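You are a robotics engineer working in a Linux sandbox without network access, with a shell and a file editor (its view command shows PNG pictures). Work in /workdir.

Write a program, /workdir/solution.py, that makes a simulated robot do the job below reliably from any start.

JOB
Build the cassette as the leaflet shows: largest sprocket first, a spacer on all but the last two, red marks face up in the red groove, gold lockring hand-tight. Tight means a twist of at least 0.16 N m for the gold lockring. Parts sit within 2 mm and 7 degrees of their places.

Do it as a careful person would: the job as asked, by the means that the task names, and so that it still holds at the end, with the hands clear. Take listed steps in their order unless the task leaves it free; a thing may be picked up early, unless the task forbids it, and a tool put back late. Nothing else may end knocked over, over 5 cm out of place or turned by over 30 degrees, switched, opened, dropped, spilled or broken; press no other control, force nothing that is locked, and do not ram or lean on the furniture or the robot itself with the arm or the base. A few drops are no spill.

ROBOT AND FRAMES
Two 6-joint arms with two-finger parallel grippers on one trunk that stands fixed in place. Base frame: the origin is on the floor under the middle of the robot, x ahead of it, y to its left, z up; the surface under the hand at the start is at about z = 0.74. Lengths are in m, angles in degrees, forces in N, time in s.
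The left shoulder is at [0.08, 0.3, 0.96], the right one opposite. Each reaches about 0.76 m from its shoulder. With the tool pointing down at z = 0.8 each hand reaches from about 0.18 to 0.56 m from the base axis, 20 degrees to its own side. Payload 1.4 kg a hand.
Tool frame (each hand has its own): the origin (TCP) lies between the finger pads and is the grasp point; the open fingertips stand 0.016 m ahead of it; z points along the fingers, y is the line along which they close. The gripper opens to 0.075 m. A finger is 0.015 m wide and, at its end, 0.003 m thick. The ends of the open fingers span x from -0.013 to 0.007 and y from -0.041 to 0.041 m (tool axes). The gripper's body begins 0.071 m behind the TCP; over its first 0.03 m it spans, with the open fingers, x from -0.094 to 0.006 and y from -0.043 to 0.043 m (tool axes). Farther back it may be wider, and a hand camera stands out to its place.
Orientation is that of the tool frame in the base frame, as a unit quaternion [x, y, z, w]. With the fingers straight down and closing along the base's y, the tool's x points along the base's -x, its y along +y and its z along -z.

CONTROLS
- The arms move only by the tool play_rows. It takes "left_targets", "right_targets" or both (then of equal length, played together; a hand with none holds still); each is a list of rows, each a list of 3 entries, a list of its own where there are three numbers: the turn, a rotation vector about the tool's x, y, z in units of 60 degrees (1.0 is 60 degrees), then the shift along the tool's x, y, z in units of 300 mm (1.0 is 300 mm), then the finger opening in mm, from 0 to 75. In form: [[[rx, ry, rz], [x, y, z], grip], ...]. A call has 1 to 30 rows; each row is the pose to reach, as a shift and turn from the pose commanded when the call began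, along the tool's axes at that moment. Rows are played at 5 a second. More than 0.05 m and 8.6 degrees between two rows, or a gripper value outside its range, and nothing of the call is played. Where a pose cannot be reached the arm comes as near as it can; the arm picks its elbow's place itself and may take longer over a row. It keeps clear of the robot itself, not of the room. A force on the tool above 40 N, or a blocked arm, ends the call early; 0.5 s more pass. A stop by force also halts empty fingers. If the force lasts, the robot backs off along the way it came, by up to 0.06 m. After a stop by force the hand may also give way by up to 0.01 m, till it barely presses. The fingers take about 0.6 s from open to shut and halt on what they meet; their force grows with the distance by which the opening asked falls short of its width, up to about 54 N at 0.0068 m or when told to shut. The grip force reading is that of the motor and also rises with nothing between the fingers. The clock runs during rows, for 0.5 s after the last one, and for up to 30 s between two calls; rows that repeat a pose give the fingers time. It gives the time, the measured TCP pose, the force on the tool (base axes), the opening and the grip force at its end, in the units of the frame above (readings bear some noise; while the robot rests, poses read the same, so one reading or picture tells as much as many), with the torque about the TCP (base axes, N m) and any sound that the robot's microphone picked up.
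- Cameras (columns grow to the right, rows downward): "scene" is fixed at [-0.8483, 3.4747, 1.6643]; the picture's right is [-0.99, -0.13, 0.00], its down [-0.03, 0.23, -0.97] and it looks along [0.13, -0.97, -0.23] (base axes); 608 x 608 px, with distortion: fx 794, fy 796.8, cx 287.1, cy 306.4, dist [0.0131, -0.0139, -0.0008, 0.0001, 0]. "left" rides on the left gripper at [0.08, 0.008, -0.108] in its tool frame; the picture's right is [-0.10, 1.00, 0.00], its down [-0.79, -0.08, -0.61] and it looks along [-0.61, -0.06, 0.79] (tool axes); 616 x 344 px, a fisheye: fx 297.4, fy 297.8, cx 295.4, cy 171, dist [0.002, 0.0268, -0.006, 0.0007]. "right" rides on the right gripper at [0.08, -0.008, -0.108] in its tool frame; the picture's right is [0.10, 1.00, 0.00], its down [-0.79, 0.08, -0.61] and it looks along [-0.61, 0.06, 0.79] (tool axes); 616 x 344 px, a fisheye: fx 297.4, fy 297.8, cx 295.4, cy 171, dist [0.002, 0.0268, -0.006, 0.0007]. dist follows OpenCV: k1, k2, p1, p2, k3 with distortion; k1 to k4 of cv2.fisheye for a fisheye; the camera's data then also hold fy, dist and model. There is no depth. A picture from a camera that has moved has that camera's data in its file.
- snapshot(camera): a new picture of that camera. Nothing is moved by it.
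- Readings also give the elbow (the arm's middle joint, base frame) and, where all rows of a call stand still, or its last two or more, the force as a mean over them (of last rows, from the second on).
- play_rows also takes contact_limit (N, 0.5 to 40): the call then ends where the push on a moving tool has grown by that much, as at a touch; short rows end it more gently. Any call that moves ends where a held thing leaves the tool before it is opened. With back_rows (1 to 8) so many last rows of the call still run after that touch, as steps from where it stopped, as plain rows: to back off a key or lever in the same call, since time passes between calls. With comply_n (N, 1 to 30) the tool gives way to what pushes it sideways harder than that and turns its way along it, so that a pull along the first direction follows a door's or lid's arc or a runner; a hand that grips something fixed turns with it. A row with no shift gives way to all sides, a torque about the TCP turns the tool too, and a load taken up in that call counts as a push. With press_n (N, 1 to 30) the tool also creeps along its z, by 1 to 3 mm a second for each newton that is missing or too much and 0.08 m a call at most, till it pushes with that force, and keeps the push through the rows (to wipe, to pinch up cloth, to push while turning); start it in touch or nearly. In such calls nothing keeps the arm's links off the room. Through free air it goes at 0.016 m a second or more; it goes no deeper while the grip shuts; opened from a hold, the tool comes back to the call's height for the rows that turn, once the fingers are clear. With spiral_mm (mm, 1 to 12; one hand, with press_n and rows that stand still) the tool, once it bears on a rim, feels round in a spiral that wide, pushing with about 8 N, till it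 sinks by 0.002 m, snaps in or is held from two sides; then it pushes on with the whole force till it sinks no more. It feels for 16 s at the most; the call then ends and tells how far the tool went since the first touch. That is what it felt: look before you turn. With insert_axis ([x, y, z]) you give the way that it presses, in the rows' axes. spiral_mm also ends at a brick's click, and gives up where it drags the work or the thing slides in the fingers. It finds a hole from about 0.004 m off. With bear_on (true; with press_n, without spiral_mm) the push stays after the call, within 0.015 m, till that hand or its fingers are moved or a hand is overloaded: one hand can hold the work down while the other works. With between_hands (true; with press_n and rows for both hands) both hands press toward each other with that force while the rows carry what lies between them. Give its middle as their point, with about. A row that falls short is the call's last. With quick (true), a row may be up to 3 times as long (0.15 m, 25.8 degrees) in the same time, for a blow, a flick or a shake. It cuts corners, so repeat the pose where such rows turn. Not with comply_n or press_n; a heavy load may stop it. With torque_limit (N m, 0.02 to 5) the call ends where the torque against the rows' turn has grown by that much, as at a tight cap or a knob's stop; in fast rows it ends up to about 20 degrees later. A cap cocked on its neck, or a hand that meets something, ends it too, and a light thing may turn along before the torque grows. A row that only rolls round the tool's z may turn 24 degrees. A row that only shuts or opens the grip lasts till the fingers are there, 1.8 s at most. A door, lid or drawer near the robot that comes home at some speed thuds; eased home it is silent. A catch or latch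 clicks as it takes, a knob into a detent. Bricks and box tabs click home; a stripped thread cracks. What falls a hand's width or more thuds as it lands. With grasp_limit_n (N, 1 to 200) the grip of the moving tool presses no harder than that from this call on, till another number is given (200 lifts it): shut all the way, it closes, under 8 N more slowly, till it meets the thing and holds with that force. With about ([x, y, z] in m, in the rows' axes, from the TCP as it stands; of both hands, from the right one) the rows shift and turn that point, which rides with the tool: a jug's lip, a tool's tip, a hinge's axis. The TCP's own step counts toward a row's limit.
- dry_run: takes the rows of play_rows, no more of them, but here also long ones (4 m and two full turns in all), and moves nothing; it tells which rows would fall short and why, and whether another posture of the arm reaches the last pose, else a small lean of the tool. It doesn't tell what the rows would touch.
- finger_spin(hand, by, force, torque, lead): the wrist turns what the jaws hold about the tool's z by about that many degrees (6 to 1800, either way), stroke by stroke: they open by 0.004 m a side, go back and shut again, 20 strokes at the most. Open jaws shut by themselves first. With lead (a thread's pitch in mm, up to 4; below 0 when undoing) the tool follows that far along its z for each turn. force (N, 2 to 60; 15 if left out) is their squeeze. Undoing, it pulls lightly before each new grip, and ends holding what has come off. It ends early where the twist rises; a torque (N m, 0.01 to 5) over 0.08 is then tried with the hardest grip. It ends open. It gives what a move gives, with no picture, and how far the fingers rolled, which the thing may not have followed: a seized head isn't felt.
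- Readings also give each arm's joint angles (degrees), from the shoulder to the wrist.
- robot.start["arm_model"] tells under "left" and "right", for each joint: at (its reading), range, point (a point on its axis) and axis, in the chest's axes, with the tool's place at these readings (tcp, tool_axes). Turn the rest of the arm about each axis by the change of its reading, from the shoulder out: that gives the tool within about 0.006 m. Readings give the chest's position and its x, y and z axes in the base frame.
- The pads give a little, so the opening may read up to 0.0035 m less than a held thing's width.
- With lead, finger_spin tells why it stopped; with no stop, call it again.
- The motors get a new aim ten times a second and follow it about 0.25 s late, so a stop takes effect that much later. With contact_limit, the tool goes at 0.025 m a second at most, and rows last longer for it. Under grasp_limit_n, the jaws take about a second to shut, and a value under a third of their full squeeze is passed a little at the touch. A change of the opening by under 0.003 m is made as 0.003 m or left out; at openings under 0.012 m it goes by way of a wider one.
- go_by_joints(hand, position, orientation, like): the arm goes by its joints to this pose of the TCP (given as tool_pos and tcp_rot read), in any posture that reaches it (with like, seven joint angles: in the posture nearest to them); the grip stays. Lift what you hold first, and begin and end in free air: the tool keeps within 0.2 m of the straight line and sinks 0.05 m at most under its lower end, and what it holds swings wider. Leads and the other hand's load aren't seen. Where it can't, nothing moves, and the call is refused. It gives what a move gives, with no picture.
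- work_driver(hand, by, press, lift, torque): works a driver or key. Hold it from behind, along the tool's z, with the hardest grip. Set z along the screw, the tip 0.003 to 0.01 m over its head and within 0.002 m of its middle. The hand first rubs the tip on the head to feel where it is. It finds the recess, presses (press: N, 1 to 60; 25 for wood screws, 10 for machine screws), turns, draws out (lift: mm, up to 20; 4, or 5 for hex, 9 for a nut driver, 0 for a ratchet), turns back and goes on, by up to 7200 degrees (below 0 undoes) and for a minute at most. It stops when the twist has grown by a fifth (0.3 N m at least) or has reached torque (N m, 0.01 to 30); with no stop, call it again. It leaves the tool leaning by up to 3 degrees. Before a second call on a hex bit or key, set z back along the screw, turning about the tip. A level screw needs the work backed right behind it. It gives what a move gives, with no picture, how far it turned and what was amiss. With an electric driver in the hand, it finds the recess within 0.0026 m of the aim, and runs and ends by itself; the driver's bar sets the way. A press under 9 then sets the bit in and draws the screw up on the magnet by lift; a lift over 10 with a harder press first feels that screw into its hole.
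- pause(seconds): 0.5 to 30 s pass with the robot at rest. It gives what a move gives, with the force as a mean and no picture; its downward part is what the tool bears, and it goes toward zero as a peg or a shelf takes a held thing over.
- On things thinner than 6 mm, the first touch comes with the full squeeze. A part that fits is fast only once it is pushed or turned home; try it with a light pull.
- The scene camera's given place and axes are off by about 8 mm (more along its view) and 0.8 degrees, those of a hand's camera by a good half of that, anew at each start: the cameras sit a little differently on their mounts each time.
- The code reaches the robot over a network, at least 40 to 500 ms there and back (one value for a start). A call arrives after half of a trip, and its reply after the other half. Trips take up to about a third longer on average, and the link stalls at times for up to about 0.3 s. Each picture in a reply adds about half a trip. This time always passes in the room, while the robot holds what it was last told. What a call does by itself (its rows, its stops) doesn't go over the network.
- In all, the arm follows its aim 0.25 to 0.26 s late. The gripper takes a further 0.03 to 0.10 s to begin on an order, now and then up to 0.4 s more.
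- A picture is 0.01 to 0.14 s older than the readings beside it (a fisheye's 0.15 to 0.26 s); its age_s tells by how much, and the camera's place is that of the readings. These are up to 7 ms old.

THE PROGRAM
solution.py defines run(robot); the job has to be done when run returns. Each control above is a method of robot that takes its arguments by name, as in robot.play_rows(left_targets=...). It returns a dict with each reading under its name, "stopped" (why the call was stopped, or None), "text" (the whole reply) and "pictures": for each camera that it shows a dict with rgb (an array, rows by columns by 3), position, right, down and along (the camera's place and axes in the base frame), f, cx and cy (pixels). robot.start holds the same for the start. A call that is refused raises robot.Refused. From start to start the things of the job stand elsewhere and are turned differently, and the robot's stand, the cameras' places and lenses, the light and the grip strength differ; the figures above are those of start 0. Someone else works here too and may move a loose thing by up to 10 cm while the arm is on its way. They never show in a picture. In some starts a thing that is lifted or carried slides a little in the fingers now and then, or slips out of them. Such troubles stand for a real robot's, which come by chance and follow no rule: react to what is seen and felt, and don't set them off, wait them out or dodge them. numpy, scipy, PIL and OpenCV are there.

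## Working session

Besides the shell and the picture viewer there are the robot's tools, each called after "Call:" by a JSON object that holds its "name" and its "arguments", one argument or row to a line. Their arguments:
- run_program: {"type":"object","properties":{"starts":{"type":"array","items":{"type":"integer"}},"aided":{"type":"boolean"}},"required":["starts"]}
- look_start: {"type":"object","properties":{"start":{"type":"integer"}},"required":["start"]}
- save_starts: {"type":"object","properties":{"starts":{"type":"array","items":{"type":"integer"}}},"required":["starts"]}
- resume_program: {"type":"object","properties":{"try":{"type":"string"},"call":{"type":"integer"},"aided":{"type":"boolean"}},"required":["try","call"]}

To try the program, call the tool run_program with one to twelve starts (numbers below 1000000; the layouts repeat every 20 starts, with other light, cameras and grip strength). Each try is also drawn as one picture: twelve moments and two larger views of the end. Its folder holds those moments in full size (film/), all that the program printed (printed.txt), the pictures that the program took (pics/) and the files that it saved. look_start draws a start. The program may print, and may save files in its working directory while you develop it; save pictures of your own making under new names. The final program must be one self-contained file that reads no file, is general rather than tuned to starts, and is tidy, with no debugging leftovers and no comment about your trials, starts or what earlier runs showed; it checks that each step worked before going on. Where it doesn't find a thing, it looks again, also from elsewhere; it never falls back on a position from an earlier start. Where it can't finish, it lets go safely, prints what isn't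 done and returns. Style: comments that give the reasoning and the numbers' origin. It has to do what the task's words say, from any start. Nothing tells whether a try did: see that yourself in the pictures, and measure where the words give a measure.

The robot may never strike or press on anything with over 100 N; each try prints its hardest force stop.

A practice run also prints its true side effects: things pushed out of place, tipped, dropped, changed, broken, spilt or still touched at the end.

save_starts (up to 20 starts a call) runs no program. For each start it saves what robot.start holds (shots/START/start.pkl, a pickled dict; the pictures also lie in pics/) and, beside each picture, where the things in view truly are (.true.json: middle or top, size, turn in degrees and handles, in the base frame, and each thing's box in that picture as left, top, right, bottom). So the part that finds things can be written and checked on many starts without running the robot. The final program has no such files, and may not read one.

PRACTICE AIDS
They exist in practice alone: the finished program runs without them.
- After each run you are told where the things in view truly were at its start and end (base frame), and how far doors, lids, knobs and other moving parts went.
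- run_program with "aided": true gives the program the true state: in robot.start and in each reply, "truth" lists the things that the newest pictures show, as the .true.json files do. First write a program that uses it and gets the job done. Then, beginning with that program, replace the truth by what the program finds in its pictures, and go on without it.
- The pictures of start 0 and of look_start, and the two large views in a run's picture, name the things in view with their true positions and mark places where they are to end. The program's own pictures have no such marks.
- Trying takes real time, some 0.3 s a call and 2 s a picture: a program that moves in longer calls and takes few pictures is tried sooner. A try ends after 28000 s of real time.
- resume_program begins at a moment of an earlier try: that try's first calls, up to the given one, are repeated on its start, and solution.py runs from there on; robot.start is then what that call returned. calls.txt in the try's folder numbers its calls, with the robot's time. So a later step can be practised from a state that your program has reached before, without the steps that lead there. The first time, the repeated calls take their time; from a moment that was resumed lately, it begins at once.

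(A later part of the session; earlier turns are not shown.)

```bash
cd /workdir; cat src/j_picks.py src/k_hub.py
```

```text
# ---------------------------------------------------------------------------
# Taking the parts from their racks and pegs
# ---------------------------------------------------------------------------

def hub_headings(bench, arm):
    """The first and the last heading, going clockwise, from which a dipping hand reaches the top of the hub."""
    top = bench.board.hub[:3, 3]
    good = [heading for heading in range(-120, 121, 5) if all(
        reach(arm, moved(rim_grip(heading, DIP, 0), top + rise * UP), 6) is not None for rise in (-10, 35))]
    if not good:
        raise Trouble(f"the {arm.side} hand can't reach the hub")
    return max(good), min(good)


def usual_grip(bench, arm, part):
    """The grip that suits this arm best at the hub."""
    if not part.rim_hold:
        return face_grip(part, arm.outward)
    # The lockring is set on from where the longest clockwise stroke begins.
    heading = hub_headings(bench, arm)[0] - 5 if part.name == "lockring" else -30 * arm.outward
    return rim_grip(heading, DIP, *part.rim_hold)


def pick_racked(bench, part):
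    """Pinch a standing sprocket from above, over its mark, and draw it out of its slot."""
    board = bench.board
    arm, mark = bench.nearer(board.marks[part.teeth]), placed(board.hub, board.marks[part.teeth])
    grip, ahead, left = usual_grip(bench, arm, part), board.hub[:3, 0], board.hub[:3, 1]

    def above(tool, rise, back=0):
        return leaned(arm, moved(tool, rise * UP - back * ahead), -left)

    arm.grip = 24
    bench.go(arm, above(board.rack_pose(mark) @ grip, 45, 85))
    picture = arm.look()
    seen = [picture.on_level(pixel, mark[2]) for pixel, _ in picture.red_spots()]
    found = min(seen, key=lambda place: norm(place - mark), default=None)
    say("mark", None if found is None else found - mark)  #D
    if found is None or norm(found - mark) > 25:
        raise Trouble(f"the {part.name} isn't in its rack")
    tool = above(board.rack_pose(found) @ grip, 0)
    arm.slide(above(tool, 45), above(tool, 22), speed=15)
    arm.lower_to(tool, 1.8)
    say("at pick", difference(arm.true(), tool), np.degrees(np.arccos(-tool[2, 2])).round())  #D
    arm.set_grip(0)
    held = arm.true()
    say("gripped", arm.opening, arm.squeeze, difference(held, tool))  #D
    # The slot lets the sprocket lean by just a degree; rocking it keeps it from binding.
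    arm.slide(*[above(moved(held, 1.5 * (-1) ** k * ahead, 0.5 * (-1) ** (k // 2) * UP), 3 * k) for k in range(1, 9)], speed=4)
    say("lifted", arm.opening, arm.force, difference(arm.true(), held)[2])  #D
    if difference(arm.true(), held)[2] < 10:
        raise Trouble(f"the {part.name} sticks in its rack")
    arm.slide(above(tool, 45), speed=6)
    if not arm.holds():
        raise Trouble(f"the {part.name} isn't in the fingers")
    bench.carry(part, arm, grip, True)


def roomiest_turn(bench, arm, place, grip):
    """How a round part on a peg is best thought of as turned, to leave the hand with this grip most room."""
    def room_at(heading):
        joints = reach(arm, moved(rim_grip(heading, DIP, 0), place + 14 * UP), 6)
        return -99 if joints is None else min(bench.room.gaps(arm, joints)[:2].min(), 25) - abs(heading + 20 * arm.outward) / 10

    return pose(place, (max(range(-60, 61, 10), key=room_at) - azimuth(grip[:3, 2])) * UP)


def lift_by_rim(bench, arm, part, where, grip, light=0):
    """Take a part off its peg, shutting the fingers to `light` at first."""
    tool = where @ grip
    arm.slide(arm.led(moved(tool, 15 * UP)))
    arm.lower_to(tool, 1.2)
    say("at pick", difference(arm.true(), tool))  #D
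    arm.set_grip(light)
    say("gripped", arm.opening, arm.squeeze, difference(arm.true(), tool))  #D
    arm.slide(moved(arm.true(), 22 * UP), speed=3)
    say("lifted", arm.opening, arm.squeeze, difference(arm.true(), tool)[2], arm.force)  #D
    if difference(arm.true(), tool)[2] < 8:
        raise Trouble(f"the {part.name} sticks on its peg")
    arm.set_grip(part.firm)
    arm.slide(moved(tool, 50 * UP))
    say("firm", arm.opening, arm.squeeze)  #D
    if not arm.holds():
        raise Trouble(f"the {part.name} isn't in the fingers")
    bench.carry(part, arm, grip, True)


def pick_spacer(bench, part):
    arm = bench.nearer(part.peg)
    grip = usual_grip(bench, arm, part)
    where = roomiest_turn(bench, arm, placed(bench.board.hub, part.peg), grip)
    arm.grip = 2 * part.radius + 16
    bench.go(arm, moved(where @ grip, 45 * UP), 15)
    # The white peg shows far more clearly than the black spacer round it.
    found, support = find(arm.look(), circle(PEG_RADIUS, 0, 48, 1), where, (4, 4, 1.5, 0.3, 0.3, 0.01), 16)
    say("peg", difference(found, where), round(support, 2))  #D
    if support < 0.5:
        raise Trouble("a spacer's peg isn't where it was")
    # At full squeeze the pads sink in by 2 mm and would hold the peg's foot too, which is
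    # nearly as wide as the spacer. So they squeeze firmly only once they are above it.
    lift_by_rim(bench, arm, part, frame(found[:3, 3] - 0.5 * UP, UP, where[:3, 0]), grip, 38)


def see_lockring(bench, arm, part, where, grip, rise):
    """Go above the lockring and find the level pose of its top."""
    bench.park(bench.other(arm))
    arm.grip = 2 * part.radius + 16
    bench.go(arm, moved(where @ grip, rise * UP), 12)
    # From aslant the flange's lower edge shows too, and would be taken for the upper one.
    heading = azimuth(grip[:3, 2])
    outline = np.vstack([part.outline, arc(part.radius, heading + 110, heading + 250, 16, height=-FLANGE)])
    picture = arm.look()
    found, support = find(picture, outline, where, (4, 4, 1, 0.3, 0.3, 0.01), 22)
    note(picture, outline, found)  #D
    say("lockring", difference(found, where), support)  #D
    if support < 0.4:
        raise Trouble("the lockring isn't where it was")
    return frame(found[:3, 3], UP, where[:3, 0])


def pick_lockring(bench, part):
    arm = bench.nearer(part.peg)
    grip = usual_grip(bench, arm, part)
    where = roomiest_turn(bench, arm, placed(bench.board.hub, (*part.peg[:2], LOCKRING_ABOVE_PEGS - HUB_ABOVE_PEGS)), grip)
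    lift_by_rim(bench, arm, part, see_lockring(bench, arm, part, where, grip, 45), grip)


def see_smallest(bench, arm, part, grip):
    """Go above the smallest sprocket and find its pose on its peg."""
    middle = placed(bench.board.hub, bench.board.pegs[-1]) + 1.5 * UP
    bench.park(bench.other(arm))
    arm.grip = OPEN - 5
    bench.go(arm, moved(pose(middle) @ grip, 45 * UP), 15)
    picture = arm.look()
    guesses = [pose(middle + rise * UP, turn * UP) for turn in range(0, 30, 5) for rise in (-8, 0, 8)]
    score, found = hunt(picture, part.plain, guesses, 30, (4, 4, 5, 0.5, 0.5, 5))
    note(picture, part.plain, found)  #D
    say("smallest", difference(found, pose(middle)), score)  #D
    found = with_mark(picture, part, found) if score > 0.45 else None
    if found is None:
        raise Trouble(f"the {part.name} isn't on its peg")
    return frame(found[:3, 3], UP, found[:3, 0])


def turn_smallest(bench):
    """The smallest sprocket lies flat, and its mark has to point toward the groove's side before a
    dipping hand can bring it to the hub. An upright hand turns it on its peg, while the hub is still bare."""
    part, board = sprocket(SMALLEST), bench.board
    arm = bench.nearer(board.pegs[-1])
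    middle = azimuth(placed(board.hub, board.pegs[-1]) - arm.points[0])
    for _ in range(4):
        where = see_smallest(bench, arm, part, hand_pose((0, 0, 15), middle, 90, 0))
        turn = wrapped(azimuth(board.hub[:3, 0]) - azimuth(where[:3, 0]))
        if abs(turn) < 20:
            return
        # Each pad takes two teeth; its middle is 3 mm off the tool's axis.
        heading = middle - turn / 2
        heading += wrapped(azimuth(where[:3, 0]) + 15 - heading, 30)
        tool = hand_pose(where[:3, 3] + (TIP_Z - 8) * UP - 3 * level(heading), heading, 90, 0)
        arm.slide(moved(tool, 45 * UP, turn / 4 * UP), moved(tool, 30 * UP), speed=20)
        arm.slide(arm.led(moved(tool, 15 * UP)))
        arm.lower_to(tool, 1.2)
        arm.set_grip(0)
        say("gripped", arm.opening, arm.squeeze, difference(arm.true(), tool))  #D
        arm.try_slide(*[moved(tool, -3 * UP, share * turn * UP, where[:3, 3]) for share in np.arange(1, 13) / 12], speed=25)
        say("turned", arm.opening, arm.squeeze, difference(arm.true(), tool))  #D
        arm.set_grip(OPEN - 5)
        arm.slide(moved(arm.true(), 50 * UP))
    raise Trouble(f"the {part.name} doesn't turn on its peg")


def pick_smallest(bench, part):
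    arm = bench.nearer(part.peg)
    grip = usual_grip(bench, arm, part)
    lift_by_rim(bench, arm, part, see_smallest(bench, arm, part, grip), grip)


# ---------------------------------------------------------------------------
# Putting a part on the hub
# ---------------------------------------------------------------------------
# A bore goes over the splines only within half a millimetre, finer than these arms
# can be placed. But they are soft, so a commanded path lets the part find its own way.
# Each step: height of the underside above the hub, ahead, aside (mm), tilt, turn (degrees).

# Tilted and 3 mm short, the bore's near edge drops beside the hub; pushed ahead it
# hooks on there and is centred, then the part is laid level and rocked into the grooves.
HOOKING = [(3, -3, 0, 6, 0), (-8, -3, 0, 6, 0), (-10, 3, 0, 5, 0), (-12, 2, 0, 0, 0),
           (-14, 1, 2, -2, 4), (-14, 1, -2, -2, -4), (-14, -2.5, 0, 0, 0)]
# The lockring's collar goes inside the hub; resting on the rim, it is led round in a circle.
STIRRING = ([(3, 0, 0, 0, 0), (-8, 0, 0, 0, 0)] + [(-8, *(3.5 * level(angle)), 0) for angle in range(0, 361, 45)]
            + [(-8, 0, 0, 0, 0), (-8, -10, 0, 0, 0)])


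def over_hub(bench, part, rise, ahead=0, aside=0, tilt=0, turn=0, grip=None):
    """The tool's pose that puts the part's underside so high above the hub; `ahead`
    counts away from the hand, and `tilt` lowers the side that is next to the hand."""
    hub, grip = bench.board.hub, part.grip if grip is None else grip
    forward = level(azimuth((hub @ grip)[:3, 2]))
    left = np.cross(UP, forward)
    return moved(hub @ pose((0, 0, part.thickness)) @ grip,
                 rise * UP + ahead * forward + aside * left, turn * UP - tilt * left, hub[:3, 3])


def in_reach(arm, tool):
    """Near its shoulder an arm can't hold the hand level; there the hand may dip a little more."""
    return leaned(arm, tool, np.cross(UP, level(azimuth(tool[:3, 2]))))


def serves(bench, arm, part, grip):
    """Whether the arm can bring the part onto the hub with this grip."""
    return (norm(difference(grip, usual_grip(bench, arm, part))[3:]) < 12
            or all(reach(arm, over_hub(bench, part, rise, grip=grip), 3) is not None for rise in (25, -8)))


def watch(bench, part, berth):
    """Bring the free hand's camera over the hub; returns the hub's pose as that camera sees it."""
    arm, board = part.arm, bench.board
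    eye = bench.other(arm)
    eye.grip = 0
    for _ in range(3):
        steps = [(2, 0, 0, 0), (25, 0, 0, 0), (bench.top, 0, 0, 0), (-8, 3, 0, 6), (-8, 0, 0, -6)]
        postures = np.array([reach(arm, in_reach(arm, over_hub(bench, part, *step)), 2) for step in steps] + [arm.joints])
        middles, radii = spheres(arm, postures, part.spheres())
        busy = np.vstack(middles), np.tile(radii, len(postures))
        posture = watching_posture(bench.room, eye, board.hub[:3, 3], spheres(arm, postures[0]), busy, berth=berth)
        sight = (eye.true(posture) @ eye.mount)[:3, 3] - board.hub[:3, 3]  #D
        say("watch", posture, round(np.degrees(np.arccos(unit(sight)[2]))), round(norm(sight)))  #D
        bench.room.travel(eye, posture, 18)
        hub = board.see_hub(eye.look())
        if hub is not None:
            return hub
        bench.refind_board(eye)
    raise Trouble("the hub wasn't seen")


def see_held(bench, part, hub, loose=False):
    """The held part's pose in the hub's frame, or None if the free hand's camera doesn't show it."""
    arm = part.arm
    expected, picture = hub @ inverse(bench.board.hub) @ part.in_hand(), bench.other(arm).look()
    tool, spread = expected @ part.grip, (3, 3, 1.5, 2, 2, 4 if part.teeth else 0.01)

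    def search(turn, pixels):
        guess = moved(expected, turn=turn * UP, about=placed(tool, (0, 0, TIP_Z / 2)))
        outline = part.outline[~hidden(picture, placed(guess, part.outline[:, :3]), tool, arm.opening)]
        found, support = find(picture, outline, guess, spread, pixels)
        # The teeth alone also fit with the sprocket turned by a tooth.
        mark = picture.project(placed(found, (-19.3, 0, 0)))[None, None]
        return support - 0.2 * (part.teeth > 0 and picture.sample(mark, picture.redness()).item() < 0.15), found

    results = [search(0, 14)]
    if results[0][0] < 0.65 and loose:
        # It may have slid, or swung about the pads.
        widest = 0 if not part.teeth else 24 if part.rim_hold else 100
        results += [search(turn, 26) for turn in range(-widest, widest + 1, 4)]
    support, found = max(results, key=lambda result: result[0])
    note(picture, part.outline, found)  #D
    say("held", difference(inverse(hub) @ found, pose((0, 0, part.thickness))), round(support, 2), "kin", difference(found, expected), arm.force)  #D
    # Half of the black spacer is lost against the black hub.
    return inverse(hub) @ found if support > (0.45 if part.teeth else 0.28) else None


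def enter(bench, part, hub, path, entered):
    """Get the held part started on the hub. Returns how the hand trails its command in free air."""
    arm, planned = part.arm, part.grip
    bench.go(arm, in_reach(arm, over_hub(bench, part, 25)), 12, 25)
    for turn in (0, 0, -2.5, 2.5, -4, 4):
        arm.slide(arm.led(in_reach(arm, over_hub(bench, part, 7))), speed=5)
        seen, lag = see_held(bench, part, hub, True), arm.lag()
        if seen is None:
            raise Trouble(f"the {part.name} isn't seen in the fingers")
        # What the camera shows corrects both the grip and what is left of the arm's errors.
        bench.carry(part, arm, inverse(bench.board.hub @ seen) @ arm.true(), True)
        if norm(difference(part.grip, planned)[3:]) > 18:
            part.ready = serves(bench, arm, part, part.grip)
            raise Trouble(f"the {part.name} has swung in the fingers")
        steps = np.multiply(path, (1, 1, 1, 1, part.teeth > 0)) + (0, 0, 0, 0, turn)
        arm.try_slide(*[arm.led(in_reach(arm, over_hub(bench, part, *step)), lag) for step in steps], speed=2.5)
        if not arm.holds():
            raise Trouble(f"the {part.name} has left the fingers")
        seen, height = see_held(bench, part, hub), (inverse(bench.board.hub) @ part.in_hand())[2, 3] - part.thickness
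        say("height", round(height, 1))  #D
        # A hand that only rests on the hub sinks by 4 mm at most.
        if height < -7 or seen is not None and entered(seen):
            return lag
        arm.slide(*[in_reach(arm, over_hub(bench, part, rise)) for rise in (5, 20)], speed=5)
    raise Trouble(f"the {part.name} doesn't go onto the hub")


def seated(bench, part, picture, hub):
    """Whether the picture shows the part on top of the stack."""
    seat = hub @ pose((0, 0, bench.top + part.thickness))
    if part.name == "lockring":
        return golden(picture, hub @ pose((0, 0, 8)))
    if not part.teeth:
        # A spacer is a quarter as light as the steel just outside it; steel in the hub's shade, over half.
        inner, outer = (along_ring(picture, seat, radius) for radius in (19.3, 22.8))
        say("SEATED", part.name, round(inner / outer, 2), truth(part.name))  #D
        return inner < 0.43 * outer
    points = placed(seat, part.plain[:, :3])
    covered = np.any([hidden(picture, points, arm.true(), arm.opening) for arm in bench.arms.values() if arm is not picture.arm], 0)
    found, support = find(picture, part.plain[~covered], seat, (1, 1, 8, 3, 3, 3), 6)
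    note(picture, part.plain, found)  #D
    say("SEATED", part.name, difference(inverse(seat) @ found, np.eye(4)), round(support, 2), truth(part.name))  #D
    return support > 0.5 and difference(found, seat)[2] < 9 and norm(difference(found, seat)[:2]) < 3


def put_on(bench, part, berth):
    """Slide a sprocket or a spacer down the hub, and see that it lies on the stack."""
    arm, hub = part.arm, watch(bench, part, berth)
    lag = enter(bench, part, hub, HOOKING, lambda seen: norm(seen[:2, 3]) < 2 and seen[2, 3] < part.thickness - 2.3)
    # The fingertips reach up to 3 mm below the part, and the soft arm may aim 2 mm too low. Near
    # the shoulder the wrist can't hold the hand level all the way down; the part drops the rest.
    lowest = bench.top + (-2 if bench.top == -BODY_LENGTH else -1 if part.teeth == SMALLEST else 1)
    rise = next((rise for rise in np.arange(lowest, 0, 2) if reach(arm, arm.led(over_hub(bench, part, rise), lag), 2) is not None), None)
    down = arm.true() if rise is None else over_hub(bench, part, rise)
    if rise is not None:
        arm.try_slide(arm.led(down, lag), speed=3)
    say("down", round((inverse(bench.board.hub) @ part.in_hand())[2, 3] - part.thickness, 1), "aim", round(lowest, 1), rise, arm.force, arm.torque)  #D
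    back = -level(azimuth(down[:3, 2]))
    dip = np.cross(back, UP)
    bench.carry(part)
    if part.rim_hold:
        arm.set_grip(2 * part.radius + 10)
        away = [moved(down, 15 * back + 12 * UP), moved(down, 80 * back + (20 - lowest) * UP)]
    else:
        # The lower finger is drawn out from under the sprocket, sloping down so as not to lift it.
        arm.set_grip(7)
        away = [leaned(arm, moved(down, 26 * back, 6 * dip, placed(down, (0, 0, TIP_Z))), dip)]
        away.append(leaned(arm, moved(away[0], 45 * back + 20 * UP, 10 * dip), dip))
    arm.slide(away[0], speed=4)
    arm.slide(away[1], speed=10)
    if not seated(bench, part, bench.other(arm).look(), hub):
        raise Trouble(f"the {part.name} isn't seen on the stack")


class Wrench:
    """A dipping hand that turns the lockring clockwise, stroke by stroke, swinging round the hub's axis."""

    def __init__(self, bench, part):
        self.bench, self.part, self.arm = bench, part, bench.nearer(part.peg)
        self.wide = 2 * part.radius + 15
        self.start = None               # the tool's pose at the flange of a ring that isn't screwed in yet
        self.axis = self.heading = self.sweep = None
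        self.first = None               # the height at which the ring's top was first felt

    def take_stand(self, axis, start):
        self.axis, self.start, self.heading = axis, start, azimuth(start[:3, 2])
        self.sweep = self.heading - hub_headings(self.bench, self.arm)[1]

    def set_on(self, bench, part, berth):
        """Set the held ring into the hub's thread and give it a first stroke."""
        self.arm = arm = part.arm
        lag = enter(bench, part, watch(bench, part, berth), STIRRING, lambda seen: norm(seen[:2, 3]) < 1.7)
        arm.slide(arm.led(over_hub(bench, part, -7), lag), speed=4)
        bench.park(bench.other(arm))
        self.take_stand(bench.board.hub[:3, 3], over_hub(bench, part, -1))
        bench.carry(part)
        self.stroke(self.start)
        self.swing_back()

    def round_hub(self, tool, first, last):
        return [moved(tool, turn=-angle * UP, about=self.axis) for angle in np.linspace(first, last, 10)]

    def stroke(self, tool):
        """One stroke, bearing down lightly. Tells whether the ring ran freely, and how far the hand turned."""
        arm, before = self.arm, self.arm.true()
        free = arm.try_slide(*self.round_hub(moved(tool, -5 * UP), 0, self.sweep), speed=30, torque_limit=STROKE_TORQUE)
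        say("stroke", free, round(difference(before, arm.true())[5]), arm.opening, arm.torque, arm.lag())  #D
        return free, difference(before, arm.true())[5]

    def swing_back(self):
        self.arm.set_grip(self.wide)
        above = moved(self.start, 12 * UP)
        self.arm.slide(*self.round_hub(above, self.heading - azimuth(self.arm.true()[:3, 2]), -3), above, speed=40)

    def feel_top(self):
        """The tool's pose when the half-shut fingertips rest on the ring's top face."""
        arm = self.arm
        arm.set_grip(28)
        arm.slide(arm.led(moved(self.start, -8 * UP)), speed=3)
        touch = moved(self.start, difference(arm.true(), self.start)[2] * UP)
        say("touch", difference(arm.true(), self.start), arm.force, arm.lag())  #D
        arm.slide(moved(self.start, 12 * UP))
        arm.set_grip(self.wide)
        return touch

    def regrip(self, tool):
        arm = self.arm
        for attempt in range(4):
            arm.slide(arm.led(moved(tool, 8 * UP)))
            arm.lower_to(moved(tool, -0.7 * attempt * UP), 1.8)
            arm.set_grip(0)
            say("regrip", arm.opening, difference(arm.true(), tool))  #D
            if -6 < arm.opening - 2 * LOCKRING_RADIUS < 1:
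                return
            self.swing_back()
        raise Trouble("the lockring's flange isn't in the fingers")

    def twist(self):
        """Twist further by small steps; tells whether the ring held the full torque."""
        arm = self.arm
        before = arm.true()  #D
        for _ in range(10):
            arm.slide(moved(arm.true(arm.command), turn=-2.5 * UP, about=self.axis), rest=3)
            say("twist", arm.torque, arm.force, difference(before, arm.true())[5].round(1), arm.opening)  #D
            if arm.torque[2] > TIGHTENING_TORQUE:
                return arm.holds()
        return False

    def tighten(self):
        bench, part = self.bench, self.part
        if self.start is None or norm(difference(self.start, self.arm.true())) > 40:
            # The hand isn't at the ring, so it has to find it first.
            grip = usual_grip(bench, self.arm, part)
            top = see_lockring(bench, self.arm, part, bench.board.hub @ pose((FLANGE + 3) * UP), grip, 25)
            self.take_stand(top[:3, 3], moved(top @ grip, 3 * UP))
        top = self.feel_top()
        self.first = top[2, 3] if self.first is None else self.first
        for _ in range(30):
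            # The fingertips have to stay clear of the sprocket under the flange.
            tool = moved(top, (1.3 - FLANGE) * UP)
            self.regrip(tool)
            free, angle = self.stroke(tool)
            top = moved(top, -angle / 360 * THREAD_PITCH * UP)
            self.swing_back()
            if not free:
                top = self.feel_top()
                say("descent", self.first - top[2, 3], DEV["r"].truth.get("gold lockring") if DEV and "truth" in DEV["r"].__dict__ else "")  #D
                self.regrip(moved(top, (1.6 - FLANGE) * UP))
                tight = self.twist()
                self.swing_back()
                # It runs about 5 mm down to the sprocket; a ring that is tight much sooner is only jammed.
                if tight and self.first - top[2, 3] > 3.5:
                    return self.arm.slide(moved(self.arm.true(), 30 * UP))
        raise Trouble("the lockring doesn't get tight")
```

```bash
cd /workdir; cat src/l_rescue.py src/m_main.py
```

```text
# ---------------------------------------------------------------------------
# When a part has slipped: find it, pick it up, and pass it from hand to hand
# ---------------------------------------------------------------------------

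def sighted(bench, picture, part, outline, face, span, tilt, count=90):
    """Score and pose of a part's face that lies about as given, turned by half a tooth at most."""
    random, pitch = bench.room.random, 360 / max(part.teeth, 1)
    guesses = [face @ pose(random.normal(size=3) * (0, 0, 4), random.normal(size=3) * (tilt, tilt, 0))
               @ pose(turn=random.uniform(-0.5, 0.5) * pitch * (part.teeth > 0) * UP) for _ in range(count)]
    score, found = hunt(picture, outline, guesses, span, (5, 5, 8, 5, 5, 5 if part.teeth else 0.01))
    if part.teeth:
        # Real teeth don't fit half a tooth farther on; other edges do.
        score -= max(0, matched(picture, outline, found @ pose(turn=pitch / 2 * UP), 0)[0])
    if part.name == "lockring" and not golden(picture, found):
        score = 0
    return score, found


def levelled(part, face):
    """A picture tells a smooth ring's tilt only to about 10 degrees; within that, it lies flat."""
    return frame(face[:3, 3], UP, face[:3, 0]) if not part.teeth and face[2, 2] > np.cos(np.radians(11)) else face


def spot(bench, picture, part):
    """Score and pose of the likeliest place on the board for a lost part."""
    board, floor, eye, corners = bench.board, bench.floor(), picture.camera[:3, 3], ((-225, -350), (135, 350))
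    if part.name == "lockring":
        patches = [picture.on_level(rim, floor[2, 3] + 8) for rim in picture.rims(picture.goldness() > 0.4, 40)]
        rings = [pose(patch.mean(0)) for patch in patches if 14 < norm(patch - patch.mean(0), axis=1).mean() < 25]
        return float(len(rings) > 0), min(rings, key=lambda ring: norm(ring[:3, 3] - eye), default=None)
    if part.teeth:
        guesses = jagged_rings(picture, pitch_radius(part.teeth), floor, *corners)
    else:
        guesses = smooth_rings(picture, part.plain, floor @ pose(part.thickness / 2 * UP), *corners)
    # What lies in line with a thing of the same look, or with the stack, is that thing.
    sights, fresh = lookalikes(bench, part) - eye, []

    def new(guess):
        return norm(np.cross(sights, unit(guess[:3, 3] - eye)), axis=1).min() > 12

    for guess in filter(new, guesses):
        if len(fresh) < 8 and all(norm(difference(guess, other) * (1, 1, 0, 0.6, 0.6, 0)) > 15 for other in fresh):
            fresh.append(guess)
    results = [sighted(bench, picture, part, part.plain, guess, 8, 3) for guess in fresh]
    return max((result for result in results if new(result[1])), key=lambda result: result[0], default=(0, None))


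def lookalikes(bench, part):
    board = bench.board
    if not part.teeth:
        return placed(board.hub, board.pegs + [board.lockring, (0, 0, bench.top)])
    racked = [board.marks[teeth] - MARK_RADIUS * UP for teeth in bench.racked if teeth != part.teeth]
    return placed(board.hub, racked + [board.pegs[-1]] * (part.teeth != SMALLEST) + [(0, 0, bench.top)])


def examine(bench, part, face):
    """A part's pose from a close look at one of its faces; None if it isn't there."""
    if part.name == "lockring":
        # Its two faces look alike from straight above. From aslant, the collar shows on the underside.
        picture = bench.scan(face[:3, 3], 150, unit(UP + 0.6 * unit(bench.nearer(placed(inverse(bench.board.hub), face[:3, 3])).points[0] - face[:3, 3])))
        (score, face), turn = max(((sighted(bench, picture, part, outline, face, 20, 18, 400), turn) for outline, turn
                                   in ((part.plain, np.eye(4)), (part.under, part.flip))), key=lambda entry: entry[0][0])
        note(picture, part.plain if turn[2, 2] > 0 else part.under, face)  #D
        say("close", round(score, 2), turn[2, 2], face[:3, 2:].T.ravel(), lies(part))  #D
        return levelled(part, face) @ turn if score > 0.45 else None
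    picture = bench.scan(face[:3, 3], max(160, 3.6 * part.radius), unit(UP + face[:3, 2]))
    score, face = sighted(bench, picture, part, part.plain, face, 16, 3, 200)
    note(picture, part.plain, face)  #D
    say("close", round(score, 2), face[:3, 2:].T.ravel(), lies(part))  #D
    return right_way_up(picture, part, face) if score > 0.5 else None


def right_way_up(picture, part, face):
    """A sprocket's or a spacer's pose from that of the face which the picture shows."""
    if not part.teeth:
        return levelled(part, face)
    marked = with_mark(picture, part, face)
    part.marked = marked is not None
    return marked if part.marked else by_bore(picture, part, face) @ part.flip


def locate(bench, part, near):
    """The pose of a part that lies or leans on the board, searching outward from a place; None if it isn't there."""
    places = placed(bench.floor(), [(x, y, 0) for x in (-140, 20) for y in (-250, -90, 90, 250)])
    for place in sorted(places, key=lambda place: norm((place - near)[:2])):
        score, face = spot(bench, bench.scan(place, 270), part)
        say("spotted", round(score, 2), None if face is None else face[:3, 2:].T.ravel())  #D
        where = examine(bench, part, face) if score > 0.3 else None
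        if where is not None:
            return where
    return None


def look_at_hub(bench, part):
    """Tells whether a part that was lost at the hub has dropped into its place, and if it lies
    across the top of the hub instead, its pose."""
    picture = bench.scan(bench.board.hub[:3, 3], 165)
    hub = bench.board.see_hub(picture)
    if hub is not None and seated(bench, part, picture, hub):
        return True, None
    score, face = sighted(bench, picture, part, part.plain, (bench.board.hub if hub is None else hub) @ pose(part.thickness * UP), 35, 4, 200)
    say("on top", round(score, 2), difference(face, bench.board.hub))  #D
    return False, right_way_up(picture, part, face) if score > 0.5 and difference(face, bench.board.hub)[2] > -4 else None


def leeway(bench, arm, where, hold, others, load=None):
    """The least room, in mm, that the arm has on its way into a hold, and -99 if it can't reach."""
    postures = []
    for step in hold.steps[::-1]:
        postures.append(reach(arm, where @ step, 2.5))
        if postures[-1] is None:
            return -99
    own = spheres(arm, np.array(postures), load, hold.opening)
    return min(bench.room.from_boxes(own, hold.lands).min(), apart(own, others, BERTH).min(), 2 * arm.from_stops(postures))


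def between(one, opening, hold):
    """The room that a hand at the pose `one` leaves another hand on its way into a hold of the same part."""
    first, second = hand_spheres(opening), hand_spheres(hold.opening)
    steps = np.array([placed(step, second[:, :3]) for step in hold.steps])
    return apart((steps, second[:, 3]), (placed(one, first[:, :3]), first[:, 3]), BERTH, len(HAND)).min()


def ready_after(bench, arm, part, hold):
    """Whether the arm can bring the part onto the hub with this hold."""
    return hold.final and (not part.teeth or abs(azimuth(hold.grip[:3, 2])) < 65 and serves(bench, arm, part, hold.grip))


def final_holds(bench, arm, part):
    """The holds that serve this arm at the hub, the likest to its usual grip first."""
    usual = usual_grip(bench, arm, part)
    good = [hold for hold in holds(part) if ready_after(bench, arm, part, hold)]
    return sorted(good, key=lambda hold: norm(difference(hold.grip, usual)[3:]))


def approach(bench, arm, part, where, hold, span):
    """Go to the first step of a hold and see from there how the part truly lies."""
    arm.grip = hold.opening
    bench.go(arm, where @ hold.steps[0], 12)
    picture, outline = arm.look(), part.plain if hold.face[2, 2] > 0 else part.under
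    score, face = sighted(bench, picture, part, outline, where @ hold.face, span, 3, 150)
    note(picture, outline, face)  #D
    say("approach", round(score, 2), difference(face @ hold.face, where))  #D
    if score < 0.3:
        raise Trouble(f"the {part.name} isn't where it was thought to be")
    marked = with_mark(picture, part, face) if part.teeth else None
    if marked is not None:
        part.marked = True
        return marked
    if not part.marked and hold.face[2, 2] > 0:
        return face @ part.flip         # the mark was looked for on the wrong face
    return face @ hold.face


def take(arm, part, where, hold, lying):
    """Go on into the hold and shut the fingers. Returns the grip."""
    *way, tool = [where @ step for step in hold.steps[1:]]
    back = unit(way[-1][:3, 3] - tool[:3, 3])
    arm.slide(*map(arm.led, way), speed=12)
    if lying and hold.lands:
        # A thin part is only caught if the fingertips bear on the board; where it stands clear, they go deeper.
        arm.land(tool, back)
        tool = moved(tool, min(difference(arm.true(), tool)[:3] @ back, 0) * back)
    else:
        arm.lower_to(tool, 2, back)
    arm.set_grip(hold.shut)
    say("taken", arm.opening, round(hold.width, 1), arm.squeeze, difference(arm.true(), where @ hold.grip))  #D
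    if not arm.holds() or arm.opening > hold.width + 5:
        raise Trouble(f"the {part.name} isn't in the fingers")
    grip = inverse(where) @ tool
    if hold.lands and not part.rim_hold:
        # The outer finger may have passed over the rim, into a window.
        grip = moved(grip, unit(grip[:3, 1] * (grip[:3, 1] @ grip[:3, 3])) * (arm.opening - hold.width) / 2)
    return grip


def note_hold(bench, arm, part, hold, grip):
    if hold.final and not part.teeth:
        # A round part has no direction of its own, and a spacer has no top.
        grip = hold.face @ grip
        grip = pose(turn=(azimuth(usual_grip(bench, arm, part)[:3, 2]) - azimuth(grip[:3, 2])) * UP) @ grip
    bench.carry(part, arm, grip, part.marked and ready_after(bench, arm, part, hold))


def best_hold(bench, part, where):
    """The arm and the hold for a lying part that have most room and leave the shortest way to a grip for the hub."""
    options = []
    for arm in bench.arms.values():
        other = bench.other(arm)
        others, finals = spheres(other, other.joints), final_holds(bench, other, part)[:4]
        for hold in holds(part, True):
            tool, normal = where @ hold.grip, (where @ hold.face)[:3, 2]
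            if normal[2] < 0 or tool[2, 2] > 0.1 or tool[:3, 2] @ unit(tool[:3, 3] - arm.points[0]) < 0:
                continue
            room = leeway(bench, arm, where, hold, others)
            if room < 1 or reach(arm, moved(tool, 30 * UP), 2) is None:
                continue
            if ready_after(bench, arm, part, hold):
                prospect = 20
            elif part.name == "spacer":
                prospect = 0
            else:
                prospect = max((min(between(hold.grip, hold.opening, final), 10) - 3 * rank for rank, final in enumerate(finals)), default=0)
            # With a finger in the bore, the grip is the surer the more upright the hand stands.
            slant = (hold.lands and hold.width < part.radius) * (1 + normal @ tool[:3, 2])
            # Chance keeps a hold that has failed from being chosen again and again.
            options.append((2 * min(room, 12) + max(prospect, -25) - 60 * slant + bench.room.random.normal() * 3, room, arm, hold))
    if not options:
        raise Trouble(f"the {part.name} lies where no hand can take it")
    _, room, arm, hold = max(options, key=lambda option: option[0])
    say("pick_up", len(options), round(_), round(room), arm.side, hold.lands, hold.final, hold.face[2, 2], round(hold.width), part.marked, (where @ hold.grip)[:3, 2], round(np.degrees(np.arcsin(abs(hold.grip[2, 2])))))  #D
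    return arm, hold


def pick_up(bench, part, where):
    for arm in bench.arms.values():
        bench.park(arm)
    arm, hold = best_hold(bench, part, where)
    found = approach(bench, arm, part, where, hold, 20)
    if norm(difference(found, where)[3:]) > 25:
        raise Trouble(f"the {part.name} lies otherwise than it seemed")
    grip = take(arm, part, levelled(part, found @ hold.face) @ hold.face, hold, True)
    held = arm.true()
    arm.slide(moved(held, 35 * UP), speed=3)
    if not arm.holds() or difference(arm.true(), held)[2] < 15:
        raise Trouble(f"the {part.name} doesn't come up with the fingers")
    note_hold(bench, arm, part, hold, grip)


def meeting(bench, part, choice):
    """A posture for the arm that holds the part, and the hold, of those given, that the other hand can take there.
    The meeting is in front of the hub and low over the board, so that a part that slips stays on it."""
    holder, taker, random = part.arm, bench.other(part.arm), bench.room.random
    best, found = (-np.inf, None, None), 0
    for _ in range(6000 if choice else 0):
        hold = choice[random.integers(len(choice))]
        where = bench.board.hub @ pose(random.uniform((-160, -130, -60), (-50, 130, 50)), Rotation.random(random_state=random).as_rotvec(degrees=True))
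        tools = where @ part.grip, where @ hold.grip
        if any(tool[2, 2] > 0.1 or tool[:3, 2] @ unit(tool[:3, 3] - arm.points[0]) < 0.35 for arm, tool in zip((holder, taker), tools)):
            continue
        posture = reach(holder, tools[0], 5)
        if posture is None:
            continue
        own = spheres(holder, posture, opening=holder.opening + RELEASE)
        room = leeway(bench, taker, where, hold, own)
        if room < 2 or reach(holder, tools[0] @ pose(-45 * UP), 2) is None:
            continue
        room = min(room, bench.room.gaps(holder, posture)[0] - 10, 2 * holder.from_stops(posture))
        # The part's weight should not twist it between either pair of pads.
        twist = sum(abs(np.cross(where[:3, 3] - tool[:3, 3], UP) @ tool[:3, 1]) for tool in tools)
        if room >= 2:
            best, found = max(best, (min(room, 16) - twist / 8 - where[2, 3] / 30, posture, hold), key=lambda entry: entry[0]), found + 1
        if found == 12:
            break
    say("meeting", len(choice), found, _ if choice else 0, best[0])  #D
    return best[1:]


def hand_over(bench, part):
    """Let the other hand take the part: in a hold for the hub if the holder leaves room for one, else in one that
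    makes that room. If its look shows that the plan was wrong, the part stays where it is, better known."""
    holder, taker = part.arm, bench.other(part.arm)
    bench.park(taker)

    def room_for(hold):
        # Till the mark has been seen, the look has to show the face that should bear it.
        return between(part.grip, holder.opening + RELEASE, hold) if part.marked or hold.face[2, 2] > 0 else -99

    finals = [hold for hold in final_holds(bench, taker, part) if room_for(hold) > 2]
    posture, hold = meeting(bench, part, finals[:1])
    if hold is None:
        posture, hold = meeting(bench, part, finals[1:6])
    if hold is None:
        aims = final_holds(bench, holder, part)[:4]
        others = [hold for hold in holds(part) if (hold.width > part.radius or not hold.lands) and room_for(hold) > 2]
        others.sort(key=lambda hold: -min(room_for(hold), max(between(hold.grip, hold.opening, aim) for aim in aims)))
        posture, hold = meeting(bench, part, others[:10])
    if hold is None:
        raise Trouble(f"the hands find no way to pass the {part.name}")
    bench.room.travel(holder, posture, 15, 30)
    expected = part.in_hand()
    say("hand_over", holder.side, hold.final, hold.lands, hold.face[2, 2], round(azimuth(hold.grip[:3, 2])), expected[:3, 2:].T.ravel(), holder.true()[:3, 2], (expected @ hold.grip)[:3, 2])  #D
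    where = approach(bench, taker, part, expected, hold, 35)
    bench.carry(part, holder, inverse(where) @ holder.true(), False)
    if norm(difference(where, expected)[3:]) > 25 or leeway(bench, taker, where, hold, spheres(holder, holder.joints)) < -3:
        return
    grip = take(taker, part, where, hold, False)
    holder.set_grip(min(holder.opening + RELEASE, OPEN))
    note_hold(bench, taker, part, hold, grip)
    holder.slide(holder.true() @ pose(-45 * UP), speed=6)
    if not taker.holds():
        raise Trouble(f"the {part.name} fell between the hands")
    bench.park(holder)


def set_down(bench, part):
    """Lay the held part on a free spot of the board and let go."""
    arm, other, floor, random = part.arm, bench.other(part.arm), bench.floor(), bench.room.random
    bench.park(other)
    rim = placed(inverse(part.grip), np.vstack([part.radius * level(np.arange(0, 360, 20)), [-part.thickness * UP]]))
    options = []
    for _ in range(1500):
        tool = hand_pose(placed(floor, random.uniform((-150, -250, 0), (0, 250, 0))), *random.uniform((-90, 35, -110), (90, 90, 110)))
        tool = moved(tool, (floor[2, 3] + 2 - placed(tool, np.vstack([rim, PAD_CORNER]))[:, 2].min()) * UP)
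        hold = Hold([moved(tool, 45 * UP), tool], tool, None, arm.opening + RELEASE, None, None, False, True)
        room = leeway(bench, arm, np.eye(4), hold, spheres(other, other.joints), part.spheres())
        # The flatter it is laid, the less it topples.
        options.append((min(room, 15) + 20 * abs((tool @ inverse(part.grip))[2, 2]) - 50 * (room < 1), tool))
    tool = max(options, key=lambda option: option[0])[1]
    bench.go(arm, moved(tool, 45 * UP), 12)
    arm.try_slide(arm.led(tool), speed=4)
    bench.carry(part)
    arm.set_grip(min(arm.opening + RELEASE, OPEN))
    arm.slide(arm.true() @ pose(-45 * UP), speed=6)
    bench.park(arm)


# ---------------------------------------------------------------------------
# The job
# ---------------------------------------------------------------------------

# With the hub no farther off than this, an upright hand reaches all racks.
WORKING_X = 502
ATTEMPTS = 8


def withdraw(bench):
    """After a mishap, bring both hands into free air. A part that is still in the fingers stays there."""
    part = bench.carried
    if part is not None and not part.arm.holds():
        bench.carry(part)
    holder = None if part is None else part.arm
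    for arm in sorted(bench.arms.values(), key=lambda arm: arm is holder):
        with suppress(Trouble):
            if arm is holder:
                place = placed(inverse(bench.board.hub), part.in_hand()[:3, 3])
                if norm(place[:2]) < 25 and place[2] < 25:
                    arm.slide(in_reach(arm, moved(arm.true(), (12 - place[2]) * UP)), in_reach(arm, over_hub(bench, part, 25)), speed=4)
                continue
            if arm.holds():
                arm.set_grip(min(arm.opening + RELEASE, OPEN))
            if bench.room.gaps(arm, arm.joints)[:2].min() < 15:
                arm.try_slide(leaned(arm, arm.true() @ pose(-45 * UP), np.cross(UP, arm.true()[:3, 2])), speed=6)
        with suppress(Trouble):
            bench.park(arm)


def persist(bench, step, attempts=3):
    """Do a step that carries nothing. After a mishap, withdraw, look for the board anew, and try again."""
    for attempt in range(attempts):
        try:
            if attempt:
                bench.refind_board(*bench.arms.values())
            return step()
        except Trouble as trouble:
            say("TROUBLE", trouble)  #D
            withdraw(bench)
            if attempt == attempts - 1:
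                raise
            print(f"Trying again: {trouble}.")


def find_again(bench, part):
    """Look for a part that isn't in a hand after a mishap, and pick it up if it lies about.
    Tells whether it has dropped into its place on the hub."""
    hub, where = bench.board.hub, None
    if part.lost_at is None:
        # It was never lifted, so the whole board may have been moved.
        bench.refind_board(*bench.arms.values())
        near = placed(bench.board.hub, bench.board.marks.get(part.teeth, part.peg))
    else:
        near = part.lost_at
        if norm((near - hub[:3, 3])[:2]) < 60:
            in_place, where = look_at_hub(bench, part)
            if in_place:
                return True
    where = locate(bench, part, near) if where is None else where
    if where is not None:
        bench.racked.discard(part.teeth)
        bench.furnish()
        part.lost_at = where[:3, 3]
        pick_up(bench, part, where)
    return False


def add(bench, part, pick, mount):
    """Get a part onto the hub: `pick` takes it from its place and `mount` puts it on."""
    mishaps = 0                     # since it was last picked up
    for attempt in range(ATTEMPTS):
        try:
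            if mishaps >= 3 and part.arm is not None:
                set_down(bench, part)
            if part.arm is None:
                mishaps = 0
                if attempt and find_again(bench, part):
                    break
            if part.arm is None:
                pick(bench, part)
                bench.racked.discard(part.teeth)
                bench.furnish()
            for _ in range(4):
                if not part.ready:
                    hand_over(bench, part)
            if not part.ready:
                raise Trouble(f"no grip on the {part.name} serves at the hub")
            # If the robot has halted the hands as too near each other, the watching one has to stand farther off.
            mount(bench, part, BERTH + 10 * mishaps)
            break
        except Trouble as trouble:
            say("TROUBLE", trouble, lies(part))  #D
            print(f"Trying again: {trouble}.")
            mishaps += 1
            withdraw(bench)
            state(bench, part)  #D
    else:
        raise Trouble(f"the {part.name} couldn't be put on")
    bench.top += part.thickness
    bench.furnish()


def add_spacer(bench, teeth):
    """Add the spacer for a sprocket: from its side of the board while there is one, the farthest first."""
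    part, side = spacer(), bench.board.marks[teeth][1]
    bench.spacers.sort(key=lambda peg: (peg[1] * side > 0, peg[0]))
    part.peg = bench.spacers.pop()
    add(bench, part, pick_spacer, put_on)


def add_smallest(bench):
    part = sprocket(SMALLEST)
    part.peg = bench.board.pegs[-1]
    add(bench, part, pick_smallest, put_on)


def add_lockring(bench):
    part = lockring()
    part.peg = bench.board.lockring
    wrench = Wrench(bench, part)
    add(bench, part, pick_lockring, wrench.set_on)
    persist(bench, wrench.tighten)


def prepare(bench):
    """Find the work, draw the board within reach, and turn the smallest sprocket."""
    def draw_near():
        for _ in range(3):
            if bench.board.hub[0, 3] > WORKING_X + 12:
                bench.shift_board(WORKING_X - bench.board.hub[0, 3])

    bench.survey()
    persist(bench, draw_near)
    # If it doesn't turn on its peg, it can still be turned by passing it from hand to hand.
    with suppress(Trouble):
        persist(bench, lambda: turn_smallest(bench), 2)


def tidy_up(bench):
    """Lay down what is still held, and push the board back to where it stood."""
    if bench.carried is not None:
        set_down(bench, bench.carried)
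    for _ in range(3):
        if abs(bench.pulled) > 25:
            bench.shift_board(bench.pulled - 8)


def run(robot):
    bench = Bench(robot)
    steps = [("preparing", partial(prepare, bench))]
    for teeth in RACKED:
        steps.append((f"the {teeth}-tooth sprocket", partial(add, bench, sprocket(teeth), pick_racked, put_on)))
        if teeth != RACKED[-1]:
            steps.append(("its spacer", partial(add_spacer, bench, teeth)))
    steps += [("the smallest sprocket", partial(add_smallest, bench)), ("the lockring", partial(add_lockring, bench))]
    for number, (_, step) in enumerate(steps):
        try:
            step()
            state(bench, None, f"done{number}")  #D
        except Trouble as trouble:
            print(f"Stopped: {trouble}. Not done: {', '.join(name for name, _ in steps[number:])}.")
            break
    else:
        print("The cassette is built and its lockring is tight.")
    try:
        persist(bench, partial(tidy_up, bench))
    except Trouble as trouble:
        print(f"Not tidied up: {trouble}.")
    withdraw(bench)
```

```bash
cd /workdir; cat dev/ed.py; cat dev/lg.sh; ls -d runs/* tries/* 2>/dev/null | tail -30; ls; cat dev/sol_full.py; cat dev/hook.py
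```

```text
def sub(p,*pairs):
    p='/workdir/src/'+p;s=open(p).read()
    for a,b in pairs:
        assert s.count(a)==1,(p,a[:60],s.count(a));s=s.replace(a,b)
    open(p,'w').write(s)
def between(p,a,b,new):
    p='/workdir/src/'+p;s=open(p).read();i=s.index(a);j=s.index(b,i) if b else len(s)
    open(p,'w').write(s[:i]+new+s[j:])
#!/bin/bash
# lg.sh RUN [from call] [to call] [grep]
grep '^\[[0-9]' /workdir/runs/$1/log.txt | awk -F'[][]' -v a=${2:-0} -v b=${3:-99999} '$2>=a && $2<=b' | grep -E "${4:-.}" | sed 's/array//g;s/  */ /g;s/\[ /[/g;s/\(\.[0-9][0-9]\)[0-9]*/\1/g' | cut -c1-${W:-170}
runs/025_start52
runs/025_start53
runs/025_start54
runs/025_start55
runs/025_start56
runs/026_start13
runs/027_start57
runs/027_start58
runs/027_start59
runs/027_start60
runs/027_start61
runs/027_start62
runs/027_start63
runs/027_start64
runs/027_start65
runs/027_start66
runs/028_start63
runs/029_start63
runs/030_start67
runs/030_start68
runs/030_start69
runs/030_start70
runs/030_start71
runs/030_start72
runs/030_start73
runs/030_start74
runs/030_start75
runs/030_start76
runs/030_start77
runs/030_start78
dev
pics
runs
shots
solution.py
src
start0
view
import sys;sys.path.insert(0,'/workdir/dev')
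from hook import *
def job(r):
    hook(r);sol.run(r)
def run(robot):rec.main(robot,job,7500)
import sys;sys.path.insert(0,'/workdir/dev')
import rec,sol
from sol import *
def hook(r):
    sol.DEV['r']=r;plain=sol.Arm.look
    def look(a):
        p=plain(a);p.n=r.n;r.note('look',h=a.side,tag=sys._getframe(1).f_code.co_name,q=a.joints.copy(),cmd=a.command.copy(),opening=a.opening,camera=p.camera.copy(),tool=p.tool.copy(),focal=p.focal);return p
    sol.Arm.look=look
    sol.DEV['freeze']=lambda obj,tag:rec.freeze(r,obj,tag)
```

```bash
cd /workdir; cat dev/sol_rec.py dev/inject.py dev/rec.py
```

```text
import sys;sys.path.insert(0,'/workdir/dev')
from inject import *
def job(r):
    hook(r);b=Bench(r);rng=np.random.default_rng(int(r.start['pictures']['left']['rgb'].sum())%100000)
    kind=rng.choice(['spacer','smallest','lockring','sprocket'])
    if kind!='smallest':sol.turn_smallest=lambda b:None
    prepare(b);state(b,None,'prep');arm_drops(r,b,rng)
    plain=sol.add
    def add2(b,part,pick,mount):
        TODO.add(id(part));n=r.n
        try:plain(b,part,pick,mount);print('ok',part.name,n,r.n)
        except Trouble as t:print('FAILED',part.name,n,r.n,t)
        state(b,part,'after '+part.name)
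    sol.add=add2
    t=int(rng.choice([32,28,24,21] if kind=='sprocket' else RACKED));add2(b,sprocket(t),pick_racked,put_on)
    if kind=='spacer':add_spacer(b,t)
    if kind=='smallest':add_smallest(b)
    if kind=='sprocket':add2(b,sprocket(int(rng.choice([18,16,14]))),pick_racked,put_on)
    if kind=='lockring':
        part=lockring();part.peg=b.board.lockring;add2(b,part,pick_lockring,Wrench(b,part).set_on)
def run(robot):rec.main(robot,job,3000)
import sys;sys.path.insert(0,'/workdir/dev')
from hook import *
TODO=set()
def arm_drops(r,bench,rng):
    plain=sol.Room.travel
    def travel(room,a,goal,margin=20,speed=40):
        part=bench.carried
        if part is None or part.arm is not a or id(part) not in TODO:return plain(room,a,goal,margin,speed)
        TODO.discard(id(part))
        path=[a.joints]+(room.route(a,goal,(12,18,0)) or room.route(a,goal,(12,18,-40)))
        W=np.vstack([np.linspace(p,q,int(norm(q-p)/2)+2)[1:] for p,q in zip(path,path[1:])]);k=int(rng.uniform(0,1)*len(W))
        if k:a.follow(list(W[:k+1:4]),25,rest=1)
        g=a.grip;a.set_grip(min(a.opening+8,75));say('DROP',part.name,k,len(W),a.true()[:3,3]);a.set_grip(g)
        raise Trouble('injected drop')
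    sol.Room.travel=travel
"""Dev harness: records every call (pictures are in the try's pics folder)."""
import sys,pickle,os,threading,time,traceback,glob,json
import numpy as np,cv2
cv2.setNumThreads(0)
np.set_printoptions(suppress=True,linewidth=220,precision=2)
def watchdog(sec,rec=None):
    def bark():
        print('WATCHDOG',flush=True)
        if rec:rec.save()
        os._exit(3)
    t=threading.Timer(sec,bark);t.daemon=True;t.start();return t
def strip(r):
    r=dict(r);r['pictures']={c:{k:v for k,v in p.items() if k!='rgb'} for c,p in r.get('pictures',{}).items()};return r
class Rec:
    def __init__(s,robot,base=0):
        s.robot=robot;s.start=robot.start;s.Refused=robot.Refused;s.log=[('start',{},strip(robot.start))];s.base=base;s.truth={};s.notes=[];s.out=open('log.txt','w');s.t0=time.time()
    def __getattr__(s,name):
        if name.startswith('__'):raise AttributeError(name)
        f=getattr(s.robot,name)
        def g(**kw):
            r=f(**kw);s.log.append((name,kw,strip(r)));s.last=r
            if 'truth' in r and name=='snapshot':s.truth={t['name']+('' if t['name']!='cassette spacer' else str(i)):t for i,t in enumerate(r['truth'])}
            for k in r:
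                if not any(w in k for w in('joint','elbow','tool_pos','tcp_rot','opening','force','torque','chest','time','text','taken','truth','pictures','stopped','arm_model')):s.say('NEWKEY',k,str(r[k])[:150])
            if r.get('stopped'):s.say('STOPPED',r['stopped'],r['text'].split(chr(10))[0][:200])
            return r
        return g
    @property
    def n(s):return s.base+len(s.log)-1
    def say(s,*a):print(f'[{s.n}]',*a,file=s.out,flush=True)
    def note(s,kind,**kw):s.notes.append(dict(kind=kind,n=s.n,**kw))
    def save(s):pickle.dump(dict(log=s.log,notes=s.notes,base=s.base),open('log.pkl','wb'))
def main(robot,fn,limit=900,base=0):
    rec=Rec(robot,base);w=watchdog(limit,rec)
    try:fn(rec)
    except Exception:
        rec.say(traceback.format_exc());print(traceback.format_exc()[-200:])
    finally:
        w.cancel();rec.save();print('calls',rec.n,'real',round(time.time()-rec.t0),'cpu',round(time.process_time()))
def load(run):
    d=glob.glob(f'/workdir/runs/{run}*')[0];D=pickle.load(open(d+'/log.pkl','rb'));D['dir']=d;return D
def reply(D,n):
    i=n-D['base'];r=dict(D['log'][i][2]);r['pictures']={c:dict(p) for c,p in r['pictures'].items()}
    if 'files' not in D:
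        fs=sorted(glob.glob(D['dir']+'/pics/*.png'),key=lambda f:int(os.path.basename(f).split('_')[0]));sn=[k for k,e in enumerate(D['log']) if e[0]=='snapshot']
        D['files']=dict(zip(sn,fs[len(fs)-len(sn):]))
    for c,p in r['pictures'].items():
        p['rgb']=cv2.imread(D['files'][i] if i else f"{D['dir']}/pics/000_{c}.png")[...,::-1].copy()
    return r
def freeze(r,obj,tag):
    """pickle obj (without the robot / picture pixels) into the notes"""
    import io
    class Pk(pickle.Pickler):
        def persistent_id(s,o):
            if o is r:return 'robot'
            if isinstance(o,np.ndarray) and o.size>100000:return 'big'
    b=io.BytesIO();Pk(b).dump(obj);r.note('state',tag=tag,data=b.getvalue());r.say('STATE',tag)
def thaw(r,run,tag):
    import io
    D=load(run);n=[n for n in D['notes'] if n['kind']=='state' and n['tag']==tag][-1]
    class Up(pickle.Unpickler):
        def persistent_load(s,p):return r if p=='robot' else None
    if hasattr(r,'base'):r.base=n['n']
    return Up(io.BytesIO(n['data'])).load()
```

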